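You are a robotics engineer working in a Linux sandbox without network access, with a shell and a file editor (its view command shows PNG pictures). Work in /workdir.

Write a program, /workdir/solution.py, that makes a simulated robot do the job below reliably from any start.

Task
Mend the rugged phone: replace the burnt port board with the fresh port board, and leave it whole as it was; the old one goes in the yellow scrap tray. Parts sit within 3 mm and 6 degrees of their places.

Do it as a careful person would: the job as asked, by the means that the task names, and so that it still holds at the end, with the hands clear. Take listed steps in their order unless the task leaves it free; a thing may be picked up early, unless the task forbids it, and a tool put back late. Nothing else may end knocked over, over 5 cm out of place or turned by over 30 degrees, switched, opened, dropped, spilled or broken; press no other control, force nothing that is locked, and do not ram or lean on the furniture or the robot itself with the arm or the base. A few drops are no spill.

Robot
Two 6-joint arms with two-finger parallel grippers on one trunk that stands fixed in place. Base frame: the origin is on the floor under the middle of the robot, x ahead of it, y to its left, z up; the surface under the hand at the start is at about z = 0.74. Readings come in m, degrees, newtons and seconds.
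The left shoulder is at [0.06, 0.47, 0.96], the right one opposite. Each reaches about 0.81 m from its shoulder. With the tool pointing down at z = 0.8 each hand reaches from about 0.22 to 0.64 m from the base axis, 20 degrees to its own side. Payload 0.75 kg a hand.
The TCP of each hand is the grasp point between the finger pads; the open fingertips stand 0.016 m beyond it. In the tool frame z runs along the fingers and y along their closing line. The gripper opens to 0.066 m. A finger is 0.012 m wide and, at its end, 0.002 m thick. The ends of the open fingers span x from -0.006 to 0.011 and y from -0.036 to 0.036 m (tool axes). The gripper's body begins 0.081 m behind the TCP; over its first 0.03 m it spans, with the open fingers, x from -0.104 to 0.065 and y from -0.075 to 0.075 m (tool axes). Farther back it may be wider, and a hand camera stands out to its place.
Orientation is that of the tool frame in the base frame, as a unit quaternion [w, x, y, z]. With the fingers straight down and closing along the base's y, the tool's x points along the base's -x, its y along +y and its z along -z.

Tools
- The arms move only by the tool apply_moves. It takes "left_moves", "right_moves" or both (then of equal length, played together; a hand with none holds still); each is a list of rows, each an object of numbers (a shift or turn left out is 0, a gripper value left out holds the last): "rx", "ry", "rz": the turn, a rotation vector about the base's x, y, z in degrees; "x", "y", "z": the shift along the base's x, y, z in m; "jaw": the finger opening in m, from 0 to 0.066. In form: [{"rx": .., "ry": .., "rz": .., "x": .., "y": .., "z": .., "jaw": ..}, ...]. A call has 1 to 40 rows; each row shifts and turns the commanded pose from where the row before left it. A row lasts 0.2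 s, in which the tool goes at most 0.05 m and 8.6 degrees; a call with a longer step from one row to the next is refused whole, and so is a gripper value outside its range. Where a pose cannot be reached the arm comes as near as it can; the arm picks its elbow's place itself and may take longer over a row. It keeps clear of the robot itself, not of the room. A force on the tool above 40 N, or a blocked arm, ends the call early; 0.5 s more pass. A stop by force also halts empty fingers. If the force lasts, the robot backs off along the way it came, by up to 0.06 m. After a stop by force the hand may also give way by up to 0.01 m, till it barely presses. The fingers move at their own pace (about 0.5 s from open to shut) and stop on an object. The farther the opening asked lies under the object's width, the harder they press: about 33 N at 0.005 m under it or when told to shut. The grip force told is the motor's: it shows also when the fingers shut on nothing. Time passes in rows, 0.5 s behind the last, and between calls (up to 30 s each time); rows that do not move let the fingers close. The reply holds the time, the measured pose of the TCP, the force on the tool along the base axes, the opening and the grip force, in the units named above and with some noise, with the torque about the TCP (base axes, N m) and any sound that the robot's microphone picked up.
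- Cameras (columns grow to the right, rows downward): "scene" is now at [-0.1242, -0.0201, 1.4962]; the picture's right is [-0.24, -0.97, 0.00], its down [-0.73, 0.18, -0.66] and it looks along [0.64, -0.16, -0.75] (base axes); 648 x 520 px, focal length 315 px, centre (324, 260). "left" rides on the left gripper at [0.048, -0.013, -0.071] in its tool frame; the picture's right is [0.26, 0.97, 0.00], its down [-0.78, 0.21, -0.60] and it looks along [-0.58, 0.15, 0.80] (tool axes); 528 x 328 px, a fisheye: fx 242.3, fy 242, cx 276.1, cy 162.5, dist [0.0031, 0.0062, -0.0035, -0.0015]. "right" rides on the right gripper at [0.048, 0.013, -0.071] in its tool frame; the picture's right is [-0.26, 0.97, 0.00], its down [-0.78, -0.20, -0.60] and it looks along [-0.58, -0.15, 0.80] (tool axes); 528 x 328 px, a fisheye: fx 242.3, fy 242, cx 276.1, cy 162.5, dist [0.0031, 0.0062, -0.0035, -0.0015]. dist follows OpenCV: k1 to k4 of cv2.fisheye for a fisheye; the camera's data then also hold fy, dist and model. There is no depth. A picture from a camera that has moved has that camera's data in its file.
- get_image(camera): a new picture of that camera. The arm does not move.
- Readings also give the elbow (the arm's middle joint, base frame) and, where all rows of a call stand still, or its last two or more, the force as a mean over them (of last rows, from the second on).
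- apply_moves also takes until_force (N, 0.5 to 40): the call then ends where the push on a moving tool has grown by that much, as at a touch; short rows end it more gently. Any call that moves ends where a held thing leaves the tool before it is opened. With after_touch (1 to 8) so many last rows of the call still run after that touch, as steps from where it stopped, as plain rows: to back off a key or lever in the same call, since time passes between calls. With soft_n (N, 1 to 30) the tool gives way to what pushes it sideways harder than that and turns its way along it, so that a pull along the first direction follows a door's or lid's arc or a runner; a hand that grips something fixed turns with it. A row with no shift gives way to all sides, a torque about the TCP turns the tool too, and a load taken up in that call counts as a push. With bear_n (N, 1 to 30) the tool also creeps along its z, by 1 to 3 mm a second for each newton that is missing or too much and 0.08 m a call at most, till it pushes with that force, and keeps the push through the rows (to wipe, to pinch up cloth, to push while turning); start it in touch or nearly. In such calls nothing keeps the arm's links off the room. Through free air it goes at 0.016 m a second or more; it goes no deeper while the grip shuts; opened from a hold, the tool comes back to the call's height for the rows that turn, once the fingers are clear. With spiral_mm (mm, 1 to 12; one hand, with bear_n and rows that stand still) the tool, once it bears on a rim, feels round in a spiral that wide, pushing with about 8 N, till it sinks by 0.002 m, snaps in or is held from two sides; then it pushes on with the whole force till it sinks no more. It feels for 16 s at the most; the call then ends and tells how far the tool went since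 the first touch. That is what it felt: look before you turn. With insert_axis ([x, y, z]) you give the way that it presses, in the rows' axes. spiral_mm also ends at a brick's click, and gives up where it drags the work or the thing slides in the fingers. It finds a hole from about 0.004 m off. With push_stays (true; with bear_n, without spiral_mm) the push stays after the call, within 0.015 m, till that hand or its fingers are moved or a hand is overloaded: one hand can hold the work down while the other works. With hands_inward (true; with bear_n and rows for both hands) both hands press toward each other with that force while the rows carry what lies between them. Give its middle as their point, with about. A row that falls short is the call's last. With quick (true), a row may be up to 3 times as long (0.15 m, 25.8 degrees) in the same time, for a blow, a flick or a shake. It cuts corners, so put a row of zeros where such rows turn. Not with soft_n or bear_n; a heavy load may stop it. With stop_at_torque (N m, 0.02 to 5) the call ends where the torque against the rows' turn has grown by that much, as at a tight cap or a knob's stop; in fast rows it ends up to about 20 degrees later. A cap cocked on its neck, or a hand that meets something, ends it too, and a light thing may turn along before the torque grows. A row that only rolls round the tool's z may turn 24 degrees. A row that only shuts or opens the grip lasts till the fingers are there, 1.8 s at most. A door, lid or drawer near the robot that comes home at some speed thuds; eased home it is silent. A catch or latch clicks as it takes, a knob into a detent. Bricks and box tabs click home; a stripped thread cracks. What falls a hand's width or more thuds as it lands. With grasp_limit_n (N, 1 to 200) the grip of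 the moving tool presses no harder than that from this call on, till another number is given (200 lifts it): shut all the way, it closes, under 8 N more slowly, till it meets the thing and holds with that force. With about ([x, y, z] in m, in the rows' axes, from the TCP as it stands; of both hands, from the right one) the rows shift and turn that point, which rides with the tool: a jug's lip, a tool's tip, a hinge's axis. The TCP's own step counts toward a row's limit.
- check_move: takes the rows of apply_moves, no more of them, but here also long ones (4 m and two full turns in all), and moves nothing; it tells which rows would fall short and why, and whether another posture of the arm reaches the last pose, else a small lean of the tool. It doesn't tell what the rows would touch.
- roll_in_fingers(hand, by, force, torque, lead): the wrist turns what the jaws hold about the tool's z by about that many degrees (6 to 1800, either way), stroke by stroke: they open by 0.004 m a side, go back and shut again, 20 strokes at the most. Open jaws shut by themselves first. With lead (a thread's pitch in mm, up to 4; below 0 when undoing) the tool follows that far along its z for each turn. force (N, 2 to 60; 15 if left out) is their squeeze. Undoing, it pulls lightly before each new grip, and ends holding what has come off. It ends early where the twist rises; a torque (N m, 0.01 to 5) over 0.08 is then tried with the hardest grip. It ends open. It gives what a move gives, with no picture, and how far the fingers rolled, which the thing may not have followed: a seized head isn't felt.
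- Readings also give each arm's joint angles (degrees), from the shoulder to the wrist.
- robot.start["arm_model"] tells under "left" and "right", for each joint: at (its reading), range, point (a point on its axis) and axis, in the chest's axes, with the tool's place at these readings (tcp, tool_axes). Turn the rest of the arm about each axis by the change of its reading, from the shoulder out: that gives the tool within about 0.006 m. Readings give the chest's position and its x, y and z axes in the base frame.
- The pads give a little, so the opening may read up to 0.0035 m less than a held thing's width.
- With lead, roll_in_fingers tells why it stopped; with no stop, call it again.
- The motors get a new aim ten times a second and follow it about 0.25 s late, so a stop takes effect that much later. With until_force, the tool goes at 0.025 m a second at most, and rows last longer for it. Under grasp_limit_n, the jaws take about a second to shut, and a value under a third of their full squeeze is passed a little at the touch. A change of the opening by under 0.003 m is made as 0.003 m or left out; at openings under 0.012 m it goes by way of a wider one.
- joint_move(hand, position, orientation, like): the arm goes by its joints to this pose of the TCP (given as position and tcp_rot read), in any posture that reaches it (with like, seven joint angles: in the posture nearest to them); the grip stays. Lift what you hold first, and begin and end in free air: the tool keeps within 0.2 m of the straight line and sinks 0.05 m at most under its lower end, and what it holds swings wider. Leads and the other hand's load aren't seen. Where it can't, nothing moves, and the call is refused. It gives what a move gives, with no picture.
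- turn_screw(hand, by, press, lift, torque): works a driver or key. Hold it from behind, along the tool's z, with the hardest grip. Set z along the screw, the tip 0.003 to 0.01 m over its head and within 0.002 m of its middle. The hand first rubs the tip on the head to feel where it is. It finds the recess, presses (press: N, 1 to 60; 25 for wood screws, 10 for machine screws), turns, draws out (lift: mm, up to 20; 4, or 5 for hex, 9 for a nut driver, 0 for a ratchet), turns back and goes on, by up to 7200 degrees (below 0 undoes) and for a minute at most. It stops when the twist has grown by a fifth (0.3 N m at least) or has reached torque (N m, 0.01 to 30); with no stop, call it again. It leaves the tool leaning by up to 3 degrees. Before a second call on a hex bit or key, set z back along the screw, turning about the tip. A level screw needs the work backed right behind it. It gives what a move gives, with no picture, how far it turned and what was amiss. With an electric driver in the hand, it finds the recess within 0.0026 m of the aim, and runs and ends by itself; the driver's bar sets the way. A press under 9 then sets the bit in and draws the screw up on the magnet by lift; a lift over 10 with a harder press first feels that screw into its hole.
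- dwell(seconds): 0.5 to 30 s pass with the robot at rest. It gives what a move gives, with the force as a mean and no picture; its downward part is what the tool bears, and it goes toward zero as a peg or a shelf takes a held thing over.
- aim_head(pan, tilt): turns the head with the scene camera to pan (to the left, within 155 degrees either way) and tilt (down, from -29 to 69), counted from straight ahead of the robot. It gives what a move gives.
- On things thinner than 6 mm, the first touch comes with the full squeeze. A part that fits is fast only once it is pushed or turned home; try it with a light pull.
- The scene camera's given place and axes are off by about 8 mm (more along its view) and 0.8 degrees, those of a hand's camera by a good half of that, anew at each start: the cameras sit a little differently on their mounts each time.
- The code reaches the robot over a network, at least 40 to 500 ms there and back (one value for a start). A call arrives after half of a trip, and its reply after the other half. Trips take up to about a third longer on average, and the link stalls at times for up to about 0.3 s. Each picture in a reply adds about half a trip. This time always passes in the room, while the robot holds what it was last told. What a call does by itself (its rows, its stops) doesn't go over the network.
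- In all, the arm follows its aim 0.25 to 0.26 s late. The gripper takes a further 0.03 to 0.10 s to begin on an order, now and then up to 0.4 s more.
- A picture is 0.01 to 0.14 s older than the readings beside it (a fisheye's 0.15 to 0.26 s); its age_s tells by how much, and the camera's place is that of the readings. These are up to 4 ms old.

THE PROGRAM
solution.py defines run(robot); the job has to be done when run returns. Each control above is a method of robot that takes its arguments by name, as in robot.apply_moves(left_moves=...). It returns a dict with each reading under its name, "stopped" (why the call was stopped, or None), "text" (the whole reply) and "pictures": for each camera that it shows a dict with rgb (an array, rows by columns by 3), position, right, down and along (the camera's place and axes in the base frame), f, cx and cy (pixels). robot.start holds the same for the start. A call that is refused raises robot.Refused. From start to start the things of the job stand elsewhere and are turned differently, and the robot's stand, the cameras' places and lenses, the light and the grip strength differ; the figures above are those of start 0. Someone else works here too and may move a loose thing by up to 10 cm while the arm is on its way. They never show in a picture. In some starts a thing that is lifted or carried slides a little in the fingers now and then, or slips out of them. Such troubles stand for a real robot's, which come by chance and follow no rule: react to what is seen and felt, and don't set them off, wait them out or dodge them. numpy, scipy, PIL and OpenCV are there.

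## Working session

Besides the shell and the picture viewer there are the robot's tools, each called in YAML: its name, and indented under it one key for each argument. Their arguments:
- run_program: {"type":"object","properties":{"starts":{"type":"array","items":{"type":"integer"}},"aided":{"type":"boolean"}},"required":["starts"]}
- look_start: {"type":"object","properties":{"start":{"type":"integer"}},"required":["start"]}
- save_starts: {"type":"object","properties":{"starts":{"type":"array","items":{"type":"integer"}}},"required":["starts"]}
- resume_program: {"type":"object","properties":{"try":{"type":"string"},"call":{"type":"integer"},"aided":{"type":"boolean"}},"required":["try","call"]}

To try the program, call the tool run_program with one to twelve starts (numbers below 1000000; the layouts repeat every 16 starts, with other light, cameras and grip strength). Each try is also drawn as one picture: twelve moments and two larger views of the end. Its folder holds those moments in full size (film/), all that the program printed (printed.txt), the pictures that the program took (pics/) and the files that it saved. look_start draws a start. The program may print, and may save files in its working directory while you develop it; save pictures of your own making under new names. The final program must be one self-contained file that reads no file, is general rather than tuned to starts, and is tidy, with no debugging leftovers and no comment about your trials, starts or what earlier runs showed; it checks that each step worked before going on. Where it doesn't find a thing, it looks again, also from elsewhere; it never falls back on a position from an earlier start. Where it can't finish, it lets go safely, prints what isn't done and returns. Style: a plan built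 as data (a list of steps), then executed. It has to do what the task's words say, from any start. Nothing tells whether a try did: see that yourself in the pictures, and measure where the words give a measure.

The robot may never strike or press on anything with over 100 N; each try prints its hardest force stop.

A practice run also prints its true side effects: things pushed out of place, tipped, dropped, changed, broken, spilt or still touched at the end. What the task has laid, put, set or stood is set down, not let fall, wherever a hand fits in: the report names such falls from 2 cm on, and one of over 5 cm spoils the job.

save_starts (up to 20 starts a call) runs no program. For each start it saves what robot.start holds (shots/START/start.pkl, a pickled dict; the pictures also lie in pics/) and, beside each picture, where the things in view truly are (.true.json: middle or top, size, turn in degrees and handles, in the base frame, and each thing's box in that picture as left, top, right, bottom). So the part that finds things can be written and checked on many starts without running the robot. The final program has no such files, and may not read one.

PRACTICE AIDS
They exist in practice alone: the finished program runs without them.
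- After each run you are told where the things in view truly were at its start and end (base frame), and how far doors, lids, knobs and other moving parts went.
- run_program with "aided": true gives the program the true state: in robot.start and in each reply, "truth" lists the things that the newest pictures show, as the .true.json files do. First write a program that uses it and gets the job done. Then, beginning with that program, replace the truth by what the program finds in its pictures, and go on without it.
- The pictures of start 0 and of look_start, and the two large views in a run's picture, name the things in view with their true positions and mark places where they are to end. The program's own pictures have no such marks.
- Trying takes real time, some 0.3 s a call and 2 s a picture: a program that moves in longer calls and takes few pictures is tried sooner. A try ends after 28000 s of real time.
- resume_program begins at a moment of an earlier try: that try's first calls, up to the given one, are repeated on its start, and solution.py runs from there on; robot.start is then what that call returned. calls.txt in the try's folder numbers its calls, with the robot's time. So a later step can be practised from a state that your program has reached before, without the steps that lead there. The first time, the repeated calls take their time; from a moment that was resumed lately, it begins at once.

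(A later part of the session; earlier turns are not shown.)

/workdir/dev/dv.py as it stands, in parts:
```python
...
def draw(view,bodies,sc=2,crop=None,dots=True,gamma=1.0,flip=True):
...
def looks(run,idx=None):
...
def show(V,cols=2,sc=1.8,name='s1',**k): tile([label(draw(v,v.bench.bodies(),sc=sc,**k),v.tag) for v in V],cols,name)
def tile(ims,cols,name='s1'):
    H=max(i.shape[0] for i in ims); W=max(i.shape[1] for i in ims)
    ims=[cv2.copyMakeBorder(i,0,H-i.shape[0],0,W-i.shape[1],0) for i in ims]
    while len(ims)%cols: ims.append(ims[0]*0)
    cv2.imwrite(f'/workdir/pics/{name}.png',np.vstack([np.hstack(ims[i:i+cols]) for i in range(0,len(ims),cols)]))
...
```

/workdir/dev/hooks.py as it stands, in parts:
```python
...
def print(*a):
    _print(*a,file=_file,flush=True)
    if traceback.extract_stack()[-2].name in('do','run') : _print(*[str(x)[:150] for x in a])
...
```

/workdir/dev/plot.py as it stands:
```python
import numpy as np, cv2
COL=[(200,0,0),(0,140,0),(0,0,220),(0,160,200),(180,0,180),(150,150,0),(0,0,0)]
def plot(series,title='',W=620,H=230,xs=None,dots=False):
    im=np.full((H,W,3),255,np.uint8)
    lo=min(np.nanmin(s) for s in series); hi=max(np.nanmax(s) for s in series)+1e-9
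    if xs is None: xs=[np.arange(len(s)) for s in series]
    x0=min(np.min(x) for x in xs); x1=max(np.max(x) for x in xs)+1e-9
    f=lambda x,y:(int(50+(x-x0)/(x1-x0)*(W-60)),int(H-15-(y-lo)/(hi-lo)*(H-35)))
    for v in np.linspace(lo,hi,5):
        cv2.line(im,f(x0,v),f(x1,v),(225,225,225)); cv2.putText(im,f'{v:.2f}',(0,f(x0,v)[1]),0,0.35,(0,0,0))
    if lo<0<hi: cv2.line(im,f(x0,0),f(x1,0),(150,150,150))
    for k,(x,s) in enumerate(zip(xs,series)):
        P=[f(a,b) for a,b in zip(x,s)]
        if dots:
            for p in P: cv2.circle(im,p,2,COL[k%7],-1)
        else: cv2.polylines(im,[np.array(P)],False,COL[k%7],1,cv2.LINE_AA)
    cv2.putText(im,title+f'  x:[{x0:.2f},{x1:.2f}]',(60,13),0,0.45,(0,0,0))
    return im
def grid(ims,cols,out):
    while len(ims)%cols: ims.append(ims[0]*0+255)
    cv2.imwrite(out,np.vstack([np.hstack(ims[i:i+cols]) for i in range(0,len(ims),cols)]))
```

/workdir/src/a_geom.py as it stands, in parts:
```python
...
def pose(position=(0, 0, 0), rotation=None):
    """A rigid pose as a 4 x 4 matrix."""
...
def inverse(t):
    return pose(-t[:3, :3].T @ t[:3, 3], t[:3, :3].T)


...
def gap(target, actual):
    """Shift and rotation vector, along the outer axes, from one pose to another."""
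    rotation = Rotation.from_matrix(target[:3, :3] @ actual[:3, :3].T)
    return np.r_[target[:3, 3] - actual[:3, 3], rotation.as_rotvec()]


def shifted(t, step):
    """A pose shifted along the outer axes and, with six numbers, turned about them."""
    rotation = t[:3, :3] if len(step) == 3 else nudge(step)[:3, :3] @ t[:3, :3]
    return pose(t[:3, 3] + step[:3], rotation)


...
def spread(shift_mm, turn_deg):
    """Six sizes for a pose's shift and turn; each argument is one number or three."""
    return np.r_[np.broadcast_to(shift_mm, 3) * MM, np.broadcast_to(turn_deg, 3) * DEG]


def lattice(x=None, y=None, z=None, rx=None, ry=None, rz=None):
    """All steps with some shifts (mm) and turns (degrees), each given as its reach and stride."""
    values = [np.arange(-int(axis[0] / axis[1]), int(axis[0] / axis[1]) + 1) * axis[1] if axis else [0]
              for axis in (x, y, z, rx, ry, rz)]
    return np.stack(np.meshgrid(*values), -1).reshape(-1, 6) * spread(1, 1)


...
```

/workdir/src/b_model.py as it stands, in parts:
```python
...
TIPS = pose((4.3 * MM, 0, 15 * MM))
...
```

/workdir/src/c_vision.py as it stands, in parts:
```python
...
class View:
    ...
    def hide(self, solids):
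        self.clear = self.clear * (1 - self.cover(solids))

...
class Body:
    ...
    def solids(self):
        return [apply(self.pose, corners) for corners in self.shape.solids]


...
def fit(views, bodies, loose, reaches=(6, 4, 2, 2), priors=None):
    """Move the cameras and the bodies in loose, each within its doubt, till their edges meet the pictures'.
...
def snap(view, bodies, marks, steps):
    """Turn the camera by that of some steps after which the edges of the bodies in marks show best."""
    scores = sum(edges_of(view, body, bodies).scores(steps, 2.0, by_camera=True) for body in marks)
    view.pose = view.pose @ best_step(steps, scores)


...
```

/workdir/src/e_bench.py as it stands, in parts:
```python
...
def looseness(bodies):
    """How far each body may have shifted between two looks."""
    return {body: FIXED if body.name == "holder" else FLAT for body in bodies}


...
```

```bash
cd /workdir && sed -n '/== take the cover off/,/== take the speaker/p' runs/060_start95/log.txt | grep -v push | cut -c1-210 | head -60; echo ......; sed -n '/== press the cover/,$p' runs/060_start95/log.txt | cut -c1-210 | head -70
```

```text
== take the cover off (t=29, call 17)
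   35 #20 L4 pick_up tips [-3.1 12.6 53.3] dc [-3.3  1.7  1.1  0.9  0.6  0.3] hold:0.99/197 phon:0.92/163 cove:1.00/308 tray:0.74/19
   37 #22 L5 pick_up tips [ 1.7 10.9 32.4] dc [ 0.1  0.   0.1 -0.1 -0.   0.1] hold:1.00/180 phon:0.90/159 cove:0.99/288
         settle H-2.1,0.5,1.2,-0.1 H0.4,0.9,5.7,0.0 0.2,1.3,-1.0,-0.1 -> [ 0.6 -0.7 -0.9 -0.1  0.2 -0. ] wind 1.6
   42 #26 L6 pick_up tips [-1.1 11.9 34.5] dc [ 0.1 -0.1  0.  -0.   0.  -0. ] hold:1.00/184 phon:0.91/158 cove:1.00/302 tray:0.00/12
   45 #28 L7 pick_up tips [-2.1 12.7 25.3] dc [-0.   0.2 -0.1  0.1  0.   0. ] hold:1.00/182 phon:0.91/140 cove:0.97/299 tray:0.00/13
         settle H1.3,-1.1,-1.5,-0.0 -> [ 0.2 -0.7 -0.9  0.1  0.  -0.1] wind 0.3
         settle H0.6,-0.2,-3.6,-0.1 -> [ 0.2 -0.8 -0.4  0.1  0.1 -0.1] wind 0.5
   54 #34 L8 hold tips [-1.3 11.6 22.4] dc [-0.  -0.4  0.1 -0.1  0.   0.1] hold:1.00/173 phon:0.92/157 cove:0.97/277 tray:0.00/12
       heard: pop
   68 #45 L9 pick_up tips [-1.2 12.4 32.5] dc [-0.   0.4 -0.1  0.1  0.  -0. ] cove:0.86/278 hold:0.99/100 phon:0.93/138 tray:0.17/12
         SLID [-0.3 -7.9 15.4] at [-0.6 20.3 17.1  0.  -0.7 -0.4] w 0.0509 
   76 #48 L10 lay_aside tips [ 107.8 -170.7   39.9] dc [  1.   -0.8 -10.2   6.5   1.6   0.2] cove:0.75/277 hold:0.81/143 phon:0.86/84 tray:0.92/111
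         SLID [-0.2 -8.2 15. ] at [ 115.5 -169.1   24.7    3.6    6.6  -88.7] w 0.0509 
   79 #50 L11 lower tips [ 104.7 -167.3   13. ] dc [-1.5  1.2  0.3  0.4  0.4 -0.3] cove:0.92/277 hold:0.71/128 phon:0.80/20 tray:0.81/16
         held [-0.2 -8.2 15. ] at [ 112.7 -167.4   -2.    -0.1    0.6  -89.9] w 0.0509 
   81 #52 L12 lower tips [ 104.2 -167.6    5.8] dc [-0.1  0.8 -0.1  0.2 -0.  -0.1] cove:0.91/277 hold:0.87/120
         held [-0.2 -8.2 15. ] at [ 112.3 -167.7   -9.2    0.2    0.5  -90. ] w 0.0509 
         RELEASE cover [0.   0.   0.8  0.42 0.22 0.  ]
   85 #55 L13 set_down tips [ 108.2 -171.1   45.8] dc [ 0.9 -3.5  0.7 -1.  -0.2  0.5] hold:0.55/135 phon:0.85/52 cove:0.52/291 tray:0.51/74
         refit cover 0.52/293 [ 113.  -165.3  -10.    -0.    -0.   -93.2] 
== take the battery out (t=85, call 55)
   94 #58 L14 pick_up tips [ 0.6  9.3 61. ] dc [-0.1  2.7  9.7 -6.  -1.  -0.7] hold:0.99/181 phon:0.86/575 batt:0.81/206 spea:0.44/54 burn:0.88/57 tray:0.77/31 boar:1.00/21
   96 #60 L15 pick_up tips [ 0.6  7.2 23.9] dc [-0.6  0.3 -0.2  0.  -0.2  0.2] hold:0.99/164 phon:0.78/512 batt:0.92/206 spea:0.88/49 burn:0.88/57
         settle -0.5,-1.3,-1.5,0.3 -> [ 0.6 -0.7 -1.8  0.3  0.2  0.1] wind 0.0
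   98 #62 L16 pick_up tips [-0.2  6.7 24.1] dc [ 0.3  0.1 -0.1  0.  -0.1 -0. ] hold:0.99/163 phon:0.80/519 batt:0.88/206 spea:0.90/50 burn:0.95/57
  100 #64 L17 pick_up tips [ 0.2  6.1 14.4] dc [-0.1 -0.1  0.1  0.   0.   0. ] hold:0.98/161 phon:0.75/496 batt:0.86/206 spea:0.90/48 burn:0.85/47
         settle H-0.2,-0.2,-3.0,0.2 H-0.2,0.1,-2.9,-0.0 -> [-0.3  0.3 -0.2  0.1 -0.1 -0.1] wind 0.9
         settle H-1.4,-1.0,-1.2,-0.0 H0.1,0.3,1.4,-0.0 H0.3,0.5,1.3,-0.0 -> [-0.7 -0.3 -0.1 -0.2  0.2 -0. ] wind 0.4
  113 #73 L18 hold tips [0.2 5.8 9.4] dc [-0.  -0.1 -0.1 -0.  -0.   0. ] hold:0.99/136 phon:0.77/451 batt:0.93/188 spea:0.88/52 burn:0.85/47
  116 #75 L19 pick_up tips [ 0.3  6.1 21.7] dc [ 0.2 -0.   0.   0.  -0.  -0. ] batt:1.00/394 hold:1.00/132 phon:0.83/397 spea:0.72/18 burn:0.79/24
         held [ -0.1 -12.2   2.4] at [ 0.4 18.3 19.3 -0.1  0.1  0. ] w 0.047 
  125 #79 L20 lay_aside tips [-136.9   19.5   38.2] dc [ 0.9 -1.9 -0.3 -0.3 -0.5  0.3] batt:1.00/394 hold:0.97/101 phon:0.81/801 cove:0.96/68 spea:0.84/80 burn:0.78/59 tray:0.95/106 boar:1.00/84 fres:0.81/106
         held [ -0.1 -12.2   2.4] at [-124.7   19.5   35.9    0.1   -0.7  -89.5] w 0.047 
  128 #81 L21 lower tips [-138.5   20.3   -2.1] dc [-0.3  0.  -0.1 -0.   0.   0.1] batt:1.00/394 hold:0.97/151 phon:0.84/767 cove:0.94/35 spea:0.80/70 burn:0.77/52 tray:0.89/90 boar:1.00/66 fres:0.85/104
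         held [ -0.1 -12.2   2.4] at [-126.3   20.1   -4.6   -0.6    0.1  -90.3] w 0.047 
  131 #83 L22 lower tips [-136.    22.7   -7.3] dc [ 0.  -0.2  0.1 -0.1  0.  -0. ] batt:1.00/394 hold:0.97/103 phon:0.79/721 cove:0.92/25 spea:0.80/70 burn:0.80/51 tray:0.96/71 boar:0.98/63 fres:0.81/96
         held [ -0.1 -12.2   2.4] at [-123.8   22.5   -9.6    0.3    0.   -90.7] w 0.047 
         RELEASE battery [ 0.    0.    0.36  0.22 -0.19 -0.  ]
  136 #86 L23 set_down tips [-133.2   24.9   49.3] dc [ 0.1  0.1  0.1  0.1 -0.  -0.2] hold:1.00/256 phon:0.83/983 cove:0.92/143 batt:0.99/206 spea:0.76/90 burn:0.65/69 tray:0.88/138 boar:1.00/83 fres:0.80/96
== take the speaker out (t=136, call 86)
......
== press the cover home (t=392, call 267)
  405 #270 L81 pick_up tips [ 103.5 -167.5   37.4] dc [  1.2  -1.8 -10.3   6.    0.8   0.2] hold:0.76/151 phon:0.88/128 cove:0.37/254 tray:0.88/124
         refit cover 0.36/255 [ 116.4 -164.5  -10.     0.     0.   -92.9] 
press the cover home: the cover isn't where it was
  414 #275 L82 find tips [  26.4 -162.3  119.9] dc [ 0.   0.8  8.3 -5.4 -0.7 -0. ] hold:0.93/169 phon:0.89/385 batt:0.90/69
         refit cover 0.93/338 [ 109.9 -166.4  -10.     0.     0.   -93.2] 
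         refit cover 0.35/254 [ 113.3 -117.2  -10.     0.     0.   -94.2] 
         refit cover 0.32/264 [ 109.9 -117.2   -4.8   -3.2    4.3  -93.5] 
         refit cover 0.22/394 [ 106.8 -217.5  -10.     0.     0.   -93.4] 
         refit cover 0.29/340 [ 146.1 -168.2  -10.     0.     0.   -92.7] 
         refit cover 0.38/359 [  85.8 -188.4  -10.    -0.    -0.   176.5] 
      locate cover [ 611.4 -299.1  740.     0.    -0.   -93.1]
  422 #278 L83 examine tips [ 103.8 -168.1   40.7] dc [-0.2 -1.3 -8.2  5.3  0.7  0.1] hold:0.61/150 phon:0.90/131 burn:0.73/15 tray:0.86/130
  426 #281 L84 examine tips [  81.5 -122.1   52.2] dc [-1.4 -2.3  4.4 -2.7  0.3 -0.6] hold:0.81/149 phon:0.83/313 batt:1.00/23 burn:0.69/80 tray:0.92/106
         refit cover 0.37/557 [ 112.2 -162.7  -10.     0.     0.   -92.7] 
         refit_askew cover 0.46/0 [ 111.4 -161.9  -12.1    4.7    1.2  -92.7] 
  439 #284 L85 find tips [  72.9 -239.5  111.6] dc [-0.   1.8  1.1 -0.5 -1.1  0.2] hold:0.96/55 burn:0.92/53 tray:0.97/59
         refit cover 0.85/355 [ 111.  -167.1  -10.     0.     0.   -93. ] 
         refit cover 0.39/393 [ 140.2 -168.6  -10.     0.     0.   -93. ] 
         refit cover 0.52/309 [  83.5 -165.6  -10.     0.     0.   -93.1] 
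         refit cover 0.16/315 [ 106.8 -214.2  -10.     0.     0.   -50.4] 
         refit cover 0.17/309 [  88.5 -229.   -10.     0.     0.   -47.2] 
         refit cover 0.18/357 [ 100.8 -224.9  -10.     0.     0.  -106.9] 
      locate cover [ 611.3 -301.6  740.     0.    -0.   -93.6]
  448 #287 L86 examine tips [ 103.2 -166.1   40.6] dc [ 1.2  0.  -5.5  3.2  0.9  0.3] hold:0.52/149 phon:0.85/129 tray:0.88/135
  452 #290 L87 examine tips [  83.3 -125.2   50.4] dc [-1.2 -1.6  4.4 -2.6  0.2 -0.5] hold:0.82/135 phon:0.77/304 batt:1.00/21 burn:0.72/79 tray:0.96/104
         refit cover 0.39/556 [ 112.4 -163.2  -10.     0.     0.   -92.9] 
         refit_askew cover 0.53/0 [ 109.5 -162.6  -14.8    2.6    5.1  -92.9] 
  460 #293 L88 pick_up tips [ 109.  -169.5   43.6] dc [ 1.4  1.8 -3.5  2.6 -0.4  0.5] hold:0.79/153 phon:0.84/159 burn:0.59/32 tray:0.81/134 cove:0.62/314
  463 #295 L89 pick_up tips [ 109.7 -161.7   18.1] dc [ 0.1  1.3  3.8  0.2  0.4 -0.2] hold:0.60/158 phon:0.78/96 tray:0.65/109 cove:0.80/303
         settle H-0.4,-5.0,-6.3,-0.1 H-0.1,0.3,2.9,-0.0 -> [ 0.3  0.4  1.5  0.2 -0.3 -0. ] wind 1.4
  467 #298 L90 pick_up tips [ 107.6 -169.2   11.1] dc [ 0.1  0.9  0.8  0.   0.1 -0. ] hold:0.78/148 phon:0.60/43 tray:0.42/90 cove:0.82/302
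  469 #300 L91 pick_up tips [ 107.1 -170.1    3.9] dc [ 0.4  0.9 -0.1  0.1  0.  -0.1] hold:0.82/146 phon:0.50/30 tray:0.44/54 cove:0.82/299
         settle H-1.4,-0.4,-1.8,-0.0 H-1.8,-0.6,-0.8,-0.0 H0.4,0.1,1.6,0.0 H1.6,0.2,1.2,0.0 -> [ 0.6 -0.4  0.6 -0.1 -0.1  0.1] wind 0.2
         settle H0.6,-0.5,-1.6,0.1 H0.4,-0.4,-1.6,0.1 H-0.8,-0.4,-1.5,0.1 -> [-0.8 -0.2 -1.1 -0.1  0.   0.1] wind 1.4
  484 #311 L92 hold tips [ 105.9 -170.4    0.7] dc [-0.   0.6 -0.5  0.1  0.   0.1] hold:0.82/145 phon:0.67/24 tray:0.40/45 cove:0.84/277
  487 #313 L93 pick_up tips [ 106.6 -170.3   12.9] dc [ 0.3 -1.   0.  -0.2 -0.   0.3] cove:0.82/277 hold:0.78/148 phon:0.47/45 tray:0.84/82
         held [-1.1 -8.3 15.4] at [ 114.3 -170.6   -2.8    2.3    5.1  -93.2] w 0.0509 
  494 #317 L94 lay_aside tips [ 105.3 -171.7   46.6] dc [-0.8 -3.4 -4.2 -0.3 -0.3  0.1] cove:0.76/277 hold:0.63/129 phon:0.81/53 tray:0.57/84
         held [-1.1 -8.3 15.4] at [ 113.6 -172.9   31.2   -0.4   -0.3  -89.9] w 0.0509 
  497 #319 L95 lower tips [ 104.4 -167.2   10.5] dc [-1.1  2.8 -0.5  0.8  0.3 -0.4] cove:0.85/277 hold:0.69/134 phon:0.80/25 tray:0.85/20
         held [-1.1 -8.3 15.4] at [ 112.4 -168.2   -5.1    0.1    1.3  -91.2] w 0.0509 
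  500 #321 L96 lower tips [ 104.6 -168.5    1.3] dc [ 0.1  1.1 -0.2  0.3 -0.1 -0.2] cove:0.88/277 hold:0.86/115
         held [-1.1 -8.3 15.4] at [ 112.8 -169.6  -14.2   -0.1    0.5  -90.6] w 0.0509 
         RELEASE cover [ 0.    0.   -4.19  0.26  0.36  0.  ]
  504 #324 L97 set_down tips [ 108.5 -172.6   49.9] dc [ 0.6 -4.6  1.  -1.3 -0.1  0.4] hold:0.56/128 phon:0.80/49 tray:0.60/77 cove:0.49/274
         refit cover 0.50/273 [ 116.4 -165.8  -10.     0.     0.   -89.4] 
  508 #327 L98 pick_up tips [ 110.2 -165.5   51. ] dc [ 0.1 -0.6  0.2 -0.1 -0.  -0.1] hold:0.61/144 phon:0.87/93 tray:0.75/121 cove:0.54/315
         refit cover 0.54/315 [ 116.8 -165.4  -10.     0.     0.   -89.9] 
  510 #329 L99 pick_up tips [ 107.3 -164.2   16.4] dc [-0.7  3.3 -0.9  1.   0.2  0. ] hold:0.57/140 phon:0.76/41 tray:0.96/26 cove:0.32/301
         refit cover 0.27/301 [ 115.1 -166.9  -10.     0.     0.   -90.3] 
press the cover home: the cover isn't where it was
  519 #334 L100 find tips [  27.6 -165.7  118.1] dc [ 1.2  0.2  7.8 -5.6 -1.1  0. ] hold:0.96/160 phon:0.90/342 batt:0.94/50
         refit cover 0.96/337 [ 111.5 -167.2  -10.     0.     0.   -89.6] 
         refit cover 0.23/394 [ 111.6 -218.9  -10.     0.     0.   -90.1] 
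         refit cover 0.44/246 [ 111.3 -118.1  -10.     0.     0.   -89.5] 
         refit cover 0.38/252 [ 108.9 -117.7   -4.8   -1.     4.7  -89.5] 
         refit cover 0.22/340 [ 161.7 -166.2  -10.     0.     0.   -88.5] 
         refit cover 0.45/337 [  83.7 -167.4  -10.     0.     0.   -89.3] 
      locate cover [ 613.1 -299.7  740.     0.    -0.   -89.5]
  527 #337 L101 examine tips [ 104.9 -170.    41. ] dc [ 0.3 -1.  -8.2  5.3  0.6  0.2] hold:0.80/142 phon:0.84/79 tray:0.98/109
  531 #340 L102 examine tips [  81.1 -124.6   49.4] dc [-1.9 -2.1  4.6 -2.9  0.4 -0.7] hold:0.88/138 phon:0.78/279 burn:0.65/69 tray:1.00/96
         refit cover 0.40/551 [ 114.1 -162.8  -10.     0.     0.   -88.7] 
         refit_askew cover 0.53/0 [ 112.1 -161.8  -14.5    1.3    5.   -88.7] 
  539 #343 L103 pick_up tips [ 110.8 -167.2   43.3] dc [ 1.8  1.9 -4.3  2.8 -0.4  0.7] hold:0.66/150 phon:0.79/108 tray:0.98/113 cove:0.62/311
  541 #345 L104 pick_up tips [ 104.6 -164.3   18.6] dc [-1.6  1.4  3.3  0.4  0.6 -0.1] hold:0.59/146 phon:0.80/56 tray:0.76/93 cove:0.64/304
         settle H1.3,-3.9,-6.4,-0.3 H4.2,1.5,2.8,0.2 1.5,0.7,-0.3,0.1 -> [ 0.3  0.3 -1.4  0.2  0.   0.1] wind 1.9
  546 #349 L105 pick_up tips [ 103.  -170.9   14.7] dc [-0.1  0.3  1.1 -0.1  0.  -0.1] hold:0.82/136 phon:0.69/29 tray:0.62/58 cove:0.75/303
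  548 #351 L106 pick_up tips [ 102.1 -170.2    3.5] dc [-0.2  1.1  1.   0.1  0.2 -0. ] hold:0.81/134 phon:0.88/16 tray:0.77/30 cove:0.75/299
         settle H0.8,-1.9,-1.1,0.2 H-0.7,0.5,2.0,0.1 H0.7,0.6,1.2,0.1 H-1.0,0.2,-2.4,-0.0 -> [-0.7 -0.2 -0.2 -0.   0.2 -0. ] wind 0.7
```

```bash
cd /workdir && python3 - <<'E'
exec(open('dev/dv.py').read())
V=looks('060_start95',[10,13,81,82,83,84])
show(V,cols=2,sc=1.8)
for v in V: print(v.tag,(v.L['correction']/spread(1,1)).round(1), v.focal,v.centre,v.dist)
V=looks('060_start95',[4,8,14,20])
for v in V: print(v.tag,(v.L['correction']/spread(1,1)).round(1))
E
head -20 runs/060_start95/log.txt | cut -c1-200
```

```text
060_start95 L10 lay_aside [  3.7  -1.9 -11.2   5.4   1.8   3.2] [242.3 242. ] [276.1 162.5] [ 0.003  0.006 -0.004 -0.002]
060_start95 L13 set_down [  3.1  -3.4 -10.4   5.    2.    3.4] [242.3 242. ] [276.1 162.5] [ 0.003  0.006 -0.004 -0.002]
060_start95 L81 pick_up [  3.4  -2.1 -11.2   5.4   1.9   3.1] [242.3 242. ] [276.1 162.5] [ 0.003  0.006 -0.004 -0.002]
060_start95 L82 find [ 3.4 -1.3 -3.   0.   1.2  3.1] [242.3 242. ] [276.1 162.5] [ 0.003  0.006 -0.004 -0.002]
060_start95 L83 examine [  3.2  -2.5 -11.2   5.3   1.9   3.2] [242.3 242. ] [276.1 162.5] [ 0.003  0.006 -0.004 -0.002]
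060_start95 L84 examine [ 1.8 -4.8 -6.8  2.5  2.2  2.6] [242.3 242. ] [276.1 162.5] [ 0.003  0.006 -0.004 -0.002]
060_start95 L4 pick_up [ 2.6 -1.2 -1.  -1.1  0.1  2.9]
060_start95 L8 hold [ 2.7 -1.5 -0.9 -1.2  0.2  3. ]
060_start95 L14 pick_up [ 3.  -0.8 -0.7 -0.9  1.1  2.7]
060_start95 L20 lay_aside [ 3.7 -2.5 -1.2 -1.1  0.3  3.2]
== make the arms ready (t=0, call 0)
== calibrate the hand's camera (t=4, call 3)
      mount True [ 2.  -1.2 -8.5  0.  -0.3  0.4]
== find the phone (t=6, call 5)
      match_phone [ 501.6 -132.2  767.1   -0.1   -0.6   -0.1]
== find the tray and the fresh board (t=12, call 8)
   12 #9 L0 survey tips [-169.4   16.4  197.8] dc [ 0.1  0.   0.   0.  -0.  -0. ] hold:0.98/445 phon:0.98/331 cove:1.00/353
         refit tray 0.96/229 [-149.8  -69.2  -10.     0.    -0.     0.1] 
         refit tray 0.25/134 [18.8 36.2 -0.  -0.  -0.   3.1] 
         refit tray 0.49/171 [-21.   34.8  -0.   -0.   -0.    0.6] 
         refit tray 0.53/184 [-11.   24.7  -0.    0.   -0.  -88.1] 
         refit tray 0.47/183 [-21.2   3.3  -0.    0.   -0.   -0.1] 
         refit tray 0.25/146 [18.   3.5 -0.  -0.  -0.   0.4] 
      locate tray [ 352.  -200.4  740.     0.     0.    -0.2]
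         refit board rest 1.00/146 [-157.7   96.2  -10.    -0.    -0.    15.7] 
         refit board rest 1.00/37 [ 7.8 51.8 -0.  -0.  -0.   0.5] 
         refit board rest 1.00/25 [  8.  -14.2  -0.   -0.   -0.   -1. ] 
         refit board rest 0.00/0 [-147.7  -70.9  -10.    -0.    -0.     0.3] 
         refit board rest 0.67/66 [-30.9  -0.4  -0.    0.   -0.  -89.7] 
         refit board rest 0.97/29 [-135.1  -81.1  -10.     0.    -0.   -90. ] 
```

View /workdir/pics/s1.png

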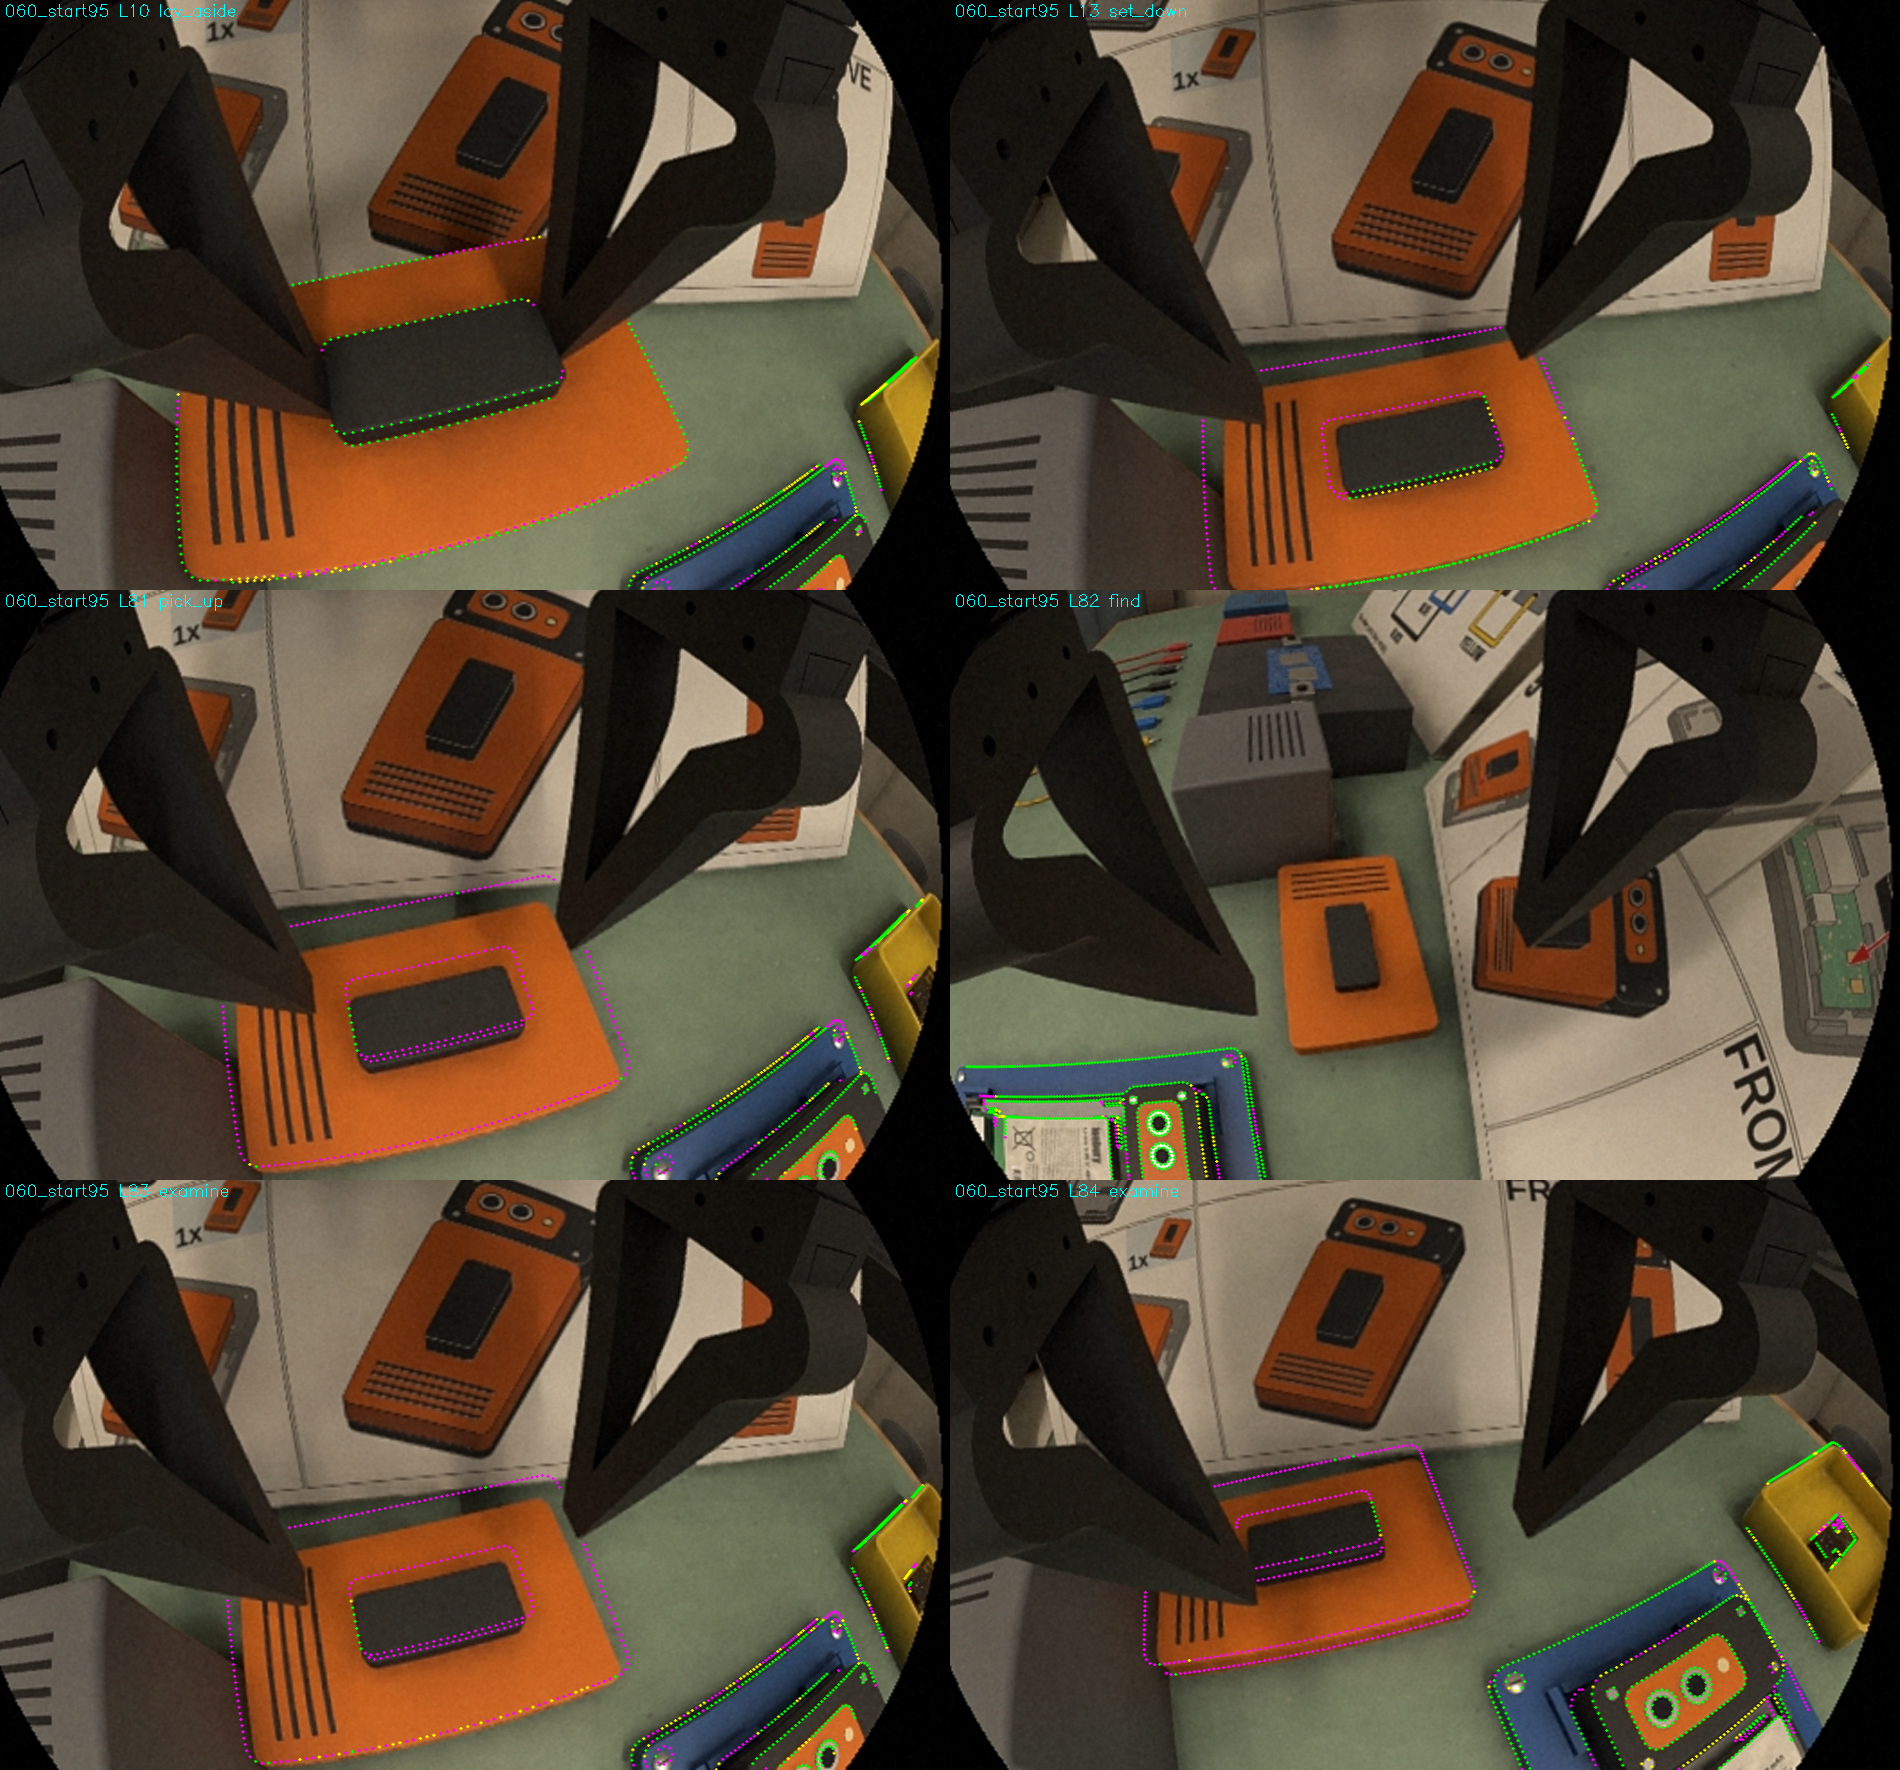

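```bash
cd /workdir && cat > /tmp/t95.py <<'E'
exec(open('dev/dv.py').read())
V=looks('060_start95',[10,13,81,83,84])
for v in V:
    b=v.bench; L=v.L
    held=b.things.get(L['held']); 
    if held: v.hide(held.solids())
    bodies=b.bodies(held); before={t:t.pose for t in bodies}
    for c0 in ([3,-1.3,-1,-1,0.5,3],[3,-1.3,-3,0,1.2,3.1],[3,-1.3,-5,2,1.2,3.1]):
        for t in before: t.pose=before[t]
        v.pose=shifted(L['read']@TIPS,np.array(c0)*spread(1,1))@L['mount']
        marks=[t for t in bodies if t.name in('holder','phone','tray')]
        p=v.pose
        snap(v,bodies,marks,lattice(rx=(3,.5),ry=(3,.5)))
        m=fit([v],bodies,{v:spread(4,1.7),**looseness(marks)},priors={v:p})
        print(v.tag,c0,(gap(v.pose@inverse(L['mount']),L['read']@TIPS)/spread(1,1)).round(1),{t.name:(round(x.share,2),x.count) for t,x in m.items()})
E
python3 /tmp/t95.py
```

```text
060_start95 L10 lay_aside [3, -1.3, -1, -1, 0.5, 3] [ 3.2 -0.1 -3.9  1.9  1.3  3. ] {'holder': (np.float64(0.51), 142), 'phone': (np.float64(0.8), 81), 'tray': (np.float64(0.92), 110)}
060_start95 L10 lay_aside [3, -1.3, -3, 0, 1.2, 3.1] [ 3.4 -0.6 -6.3  2.9  1.5  3.1] {'holder': (np.float64(0.59), 143), 'phone': (np.float64(0.84), 82), 'tray': (np.float64(0.91), 110)}
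060_start95 L10 lay_aside [3, -1.3, -5, 2, 1.2, 3.1] [ 3.7 -1.8 -9.   4.7  1.5  3.1] {'holder': (np.float64(0.83), 143), 'phone': (np.float64(0.89), 84), 'tray': (np.float64(0.93), 110)}
060_start95 L13 set_down [3, -1.3, -1, -1, 0.5, 3] [-0.2 -1.6 -3.8  0.8  1.3  2.5] {'holder': (np.float64(0.56), 128), 'phone': (np.float64(0.64), 53), 'tray': (np.float64(0.86), 51)}
060_start95 L13 set_down [3, -1.3, -3, 0, 1.2, 3.1] [ 1.1 -2.3 -6.1  1.9  1.8  2.6] {'holder': (np.float64(0.54), 131), 'phone': (np.float64(0.66), 53), 'tray': (np.float64(0.81), 53)}
060_start95 L13 set_down [3, -1.3, -5, 2, 1.2, 3.1] [-0.4 -2.9 -8.   3.1  1.5  2.7] {'holder': (np.float64(0.55), 130), 'phone': (np.float64(0.75), 51), 'tray': (np.float64(0.53), 64)}
060_start95 L81 pick_up [3, -1.3, -1, -1, 0.5, 3] [ 1.8 -0.3 -3.2  1.2  1.2  2.7] {'holder': (np.float64(0.52), 150), 'phone': (np.float64(0.86), 126), 'tray': (np.float64(0.85), 155)}
060_start95 L81 pick_up [3, -1.3, -3, 0, 1.2, 3.1] [ 1.9 -0.6 -4.5  1.7  1.4  2.7] {'holder': (np.float64(0.51), 150), 'phone': (np.float64(0.87), 126), 'tray': (np.float64(0.86), 155)}
060_start95 L81 pick_up [3, -1.3, -5, 2, 1.2, 3.1] [ 2.1 -1.3 -5.8  2.8  1.3  2.8] {'holder': (np.float64(0.5), 150), 'phone': (np.float64(0.87), 125), 'tray': (np.float64(0.84), 130)}
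060_start95 L83 examine [3, -1.3, -1, -1, 0.5, 3] [ 2.  -0.4 -3.1  1.2  1.2  2.8] {'holder': (np.float64(0.48), 150), 'phone': (np.float64(0.88), 128), 'tray': (np.float64(0.85), 127)}
060_start95 L83 examine [3, -1.3, -3, 0, 1.2, 3.1] [ 2.1 -0.7 -4.3  1.6  1.3  2.8] {'holder': (np.float64(0.49), 150), 'phone': (np.float64(0.87), 129), 'tray': (np.float64(0.87), 159)}
060_start95 L83 examine [3, -1.3, -5, 2, 1.2, 3.1] [ 2.1 -1.4 -5.4  2.5  1.3  2.8] {'holder': (np.float64(0.47), 150), 'phone': (np.float64(0.88), 130), 'tray': (np.float64(0.87), 159)}
060_start95 L84 examine [3, -1.3, -1, -1, 0.5, 3] [ 2.  -0.8 -1.5 -0.8  1.7  2.8] {'holder': (np.float64(0.98), 149), 'phone': (np.float64(0.86), 302), 'tray': (np.float64(0.94), 106)}
060_start95 L84 examine [3, -1.3, -3, 0, 1.2, 3.1] [ 2.  -1.  -1.8 -0.8  1.8  2.8] {'holder': (np.float64(0.98), 149), 'phone': (np.float64(0.86), 302), 'tray': (np.float64(0.94), 106)}
060_start95 L84 examine [3, -1.3, -5, 2, 1.2, 3.1] [ 1.9 -1.2 -2.  -0.6  1.7  2.7] {'holder': (np.float64(0.99), 149), 'phone': (np.float64(0.86), 303), 'tray': (np.float64(0.94), 106)}
```

```bash
cd /workdir && cat > /tmp/t95b.py <<'E'
exec(open('dev/dv.py').read())
V=looks('060_start95',[10,81]); ims=[]
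for v in V:
    b=v.bench; L=v.L
    held=b.things.get(L['held']); 
    if held: v.hide(held.solids())
    bodies=b.bodies(held)
    marks=[t for t in bodies if t.name in('holder','phone','tray')]
    ims.append(draw(v,marks,sc=6,crop=(0,0,200,150),dots=False,gamma=0.7))
    v.pose=shifted(L['read']@TIPS,np.array([2,-0.8,-1.5,-0.8,1.5,2.8])*spread(1,1))@L['mount']
    ims.append(draw(v,marks,sc=6,crop=(0,0,200,150),gamma=0.7))
tile(ims,2)
E
python3 /tmp/t95b.py
```

```text
(no output)
```

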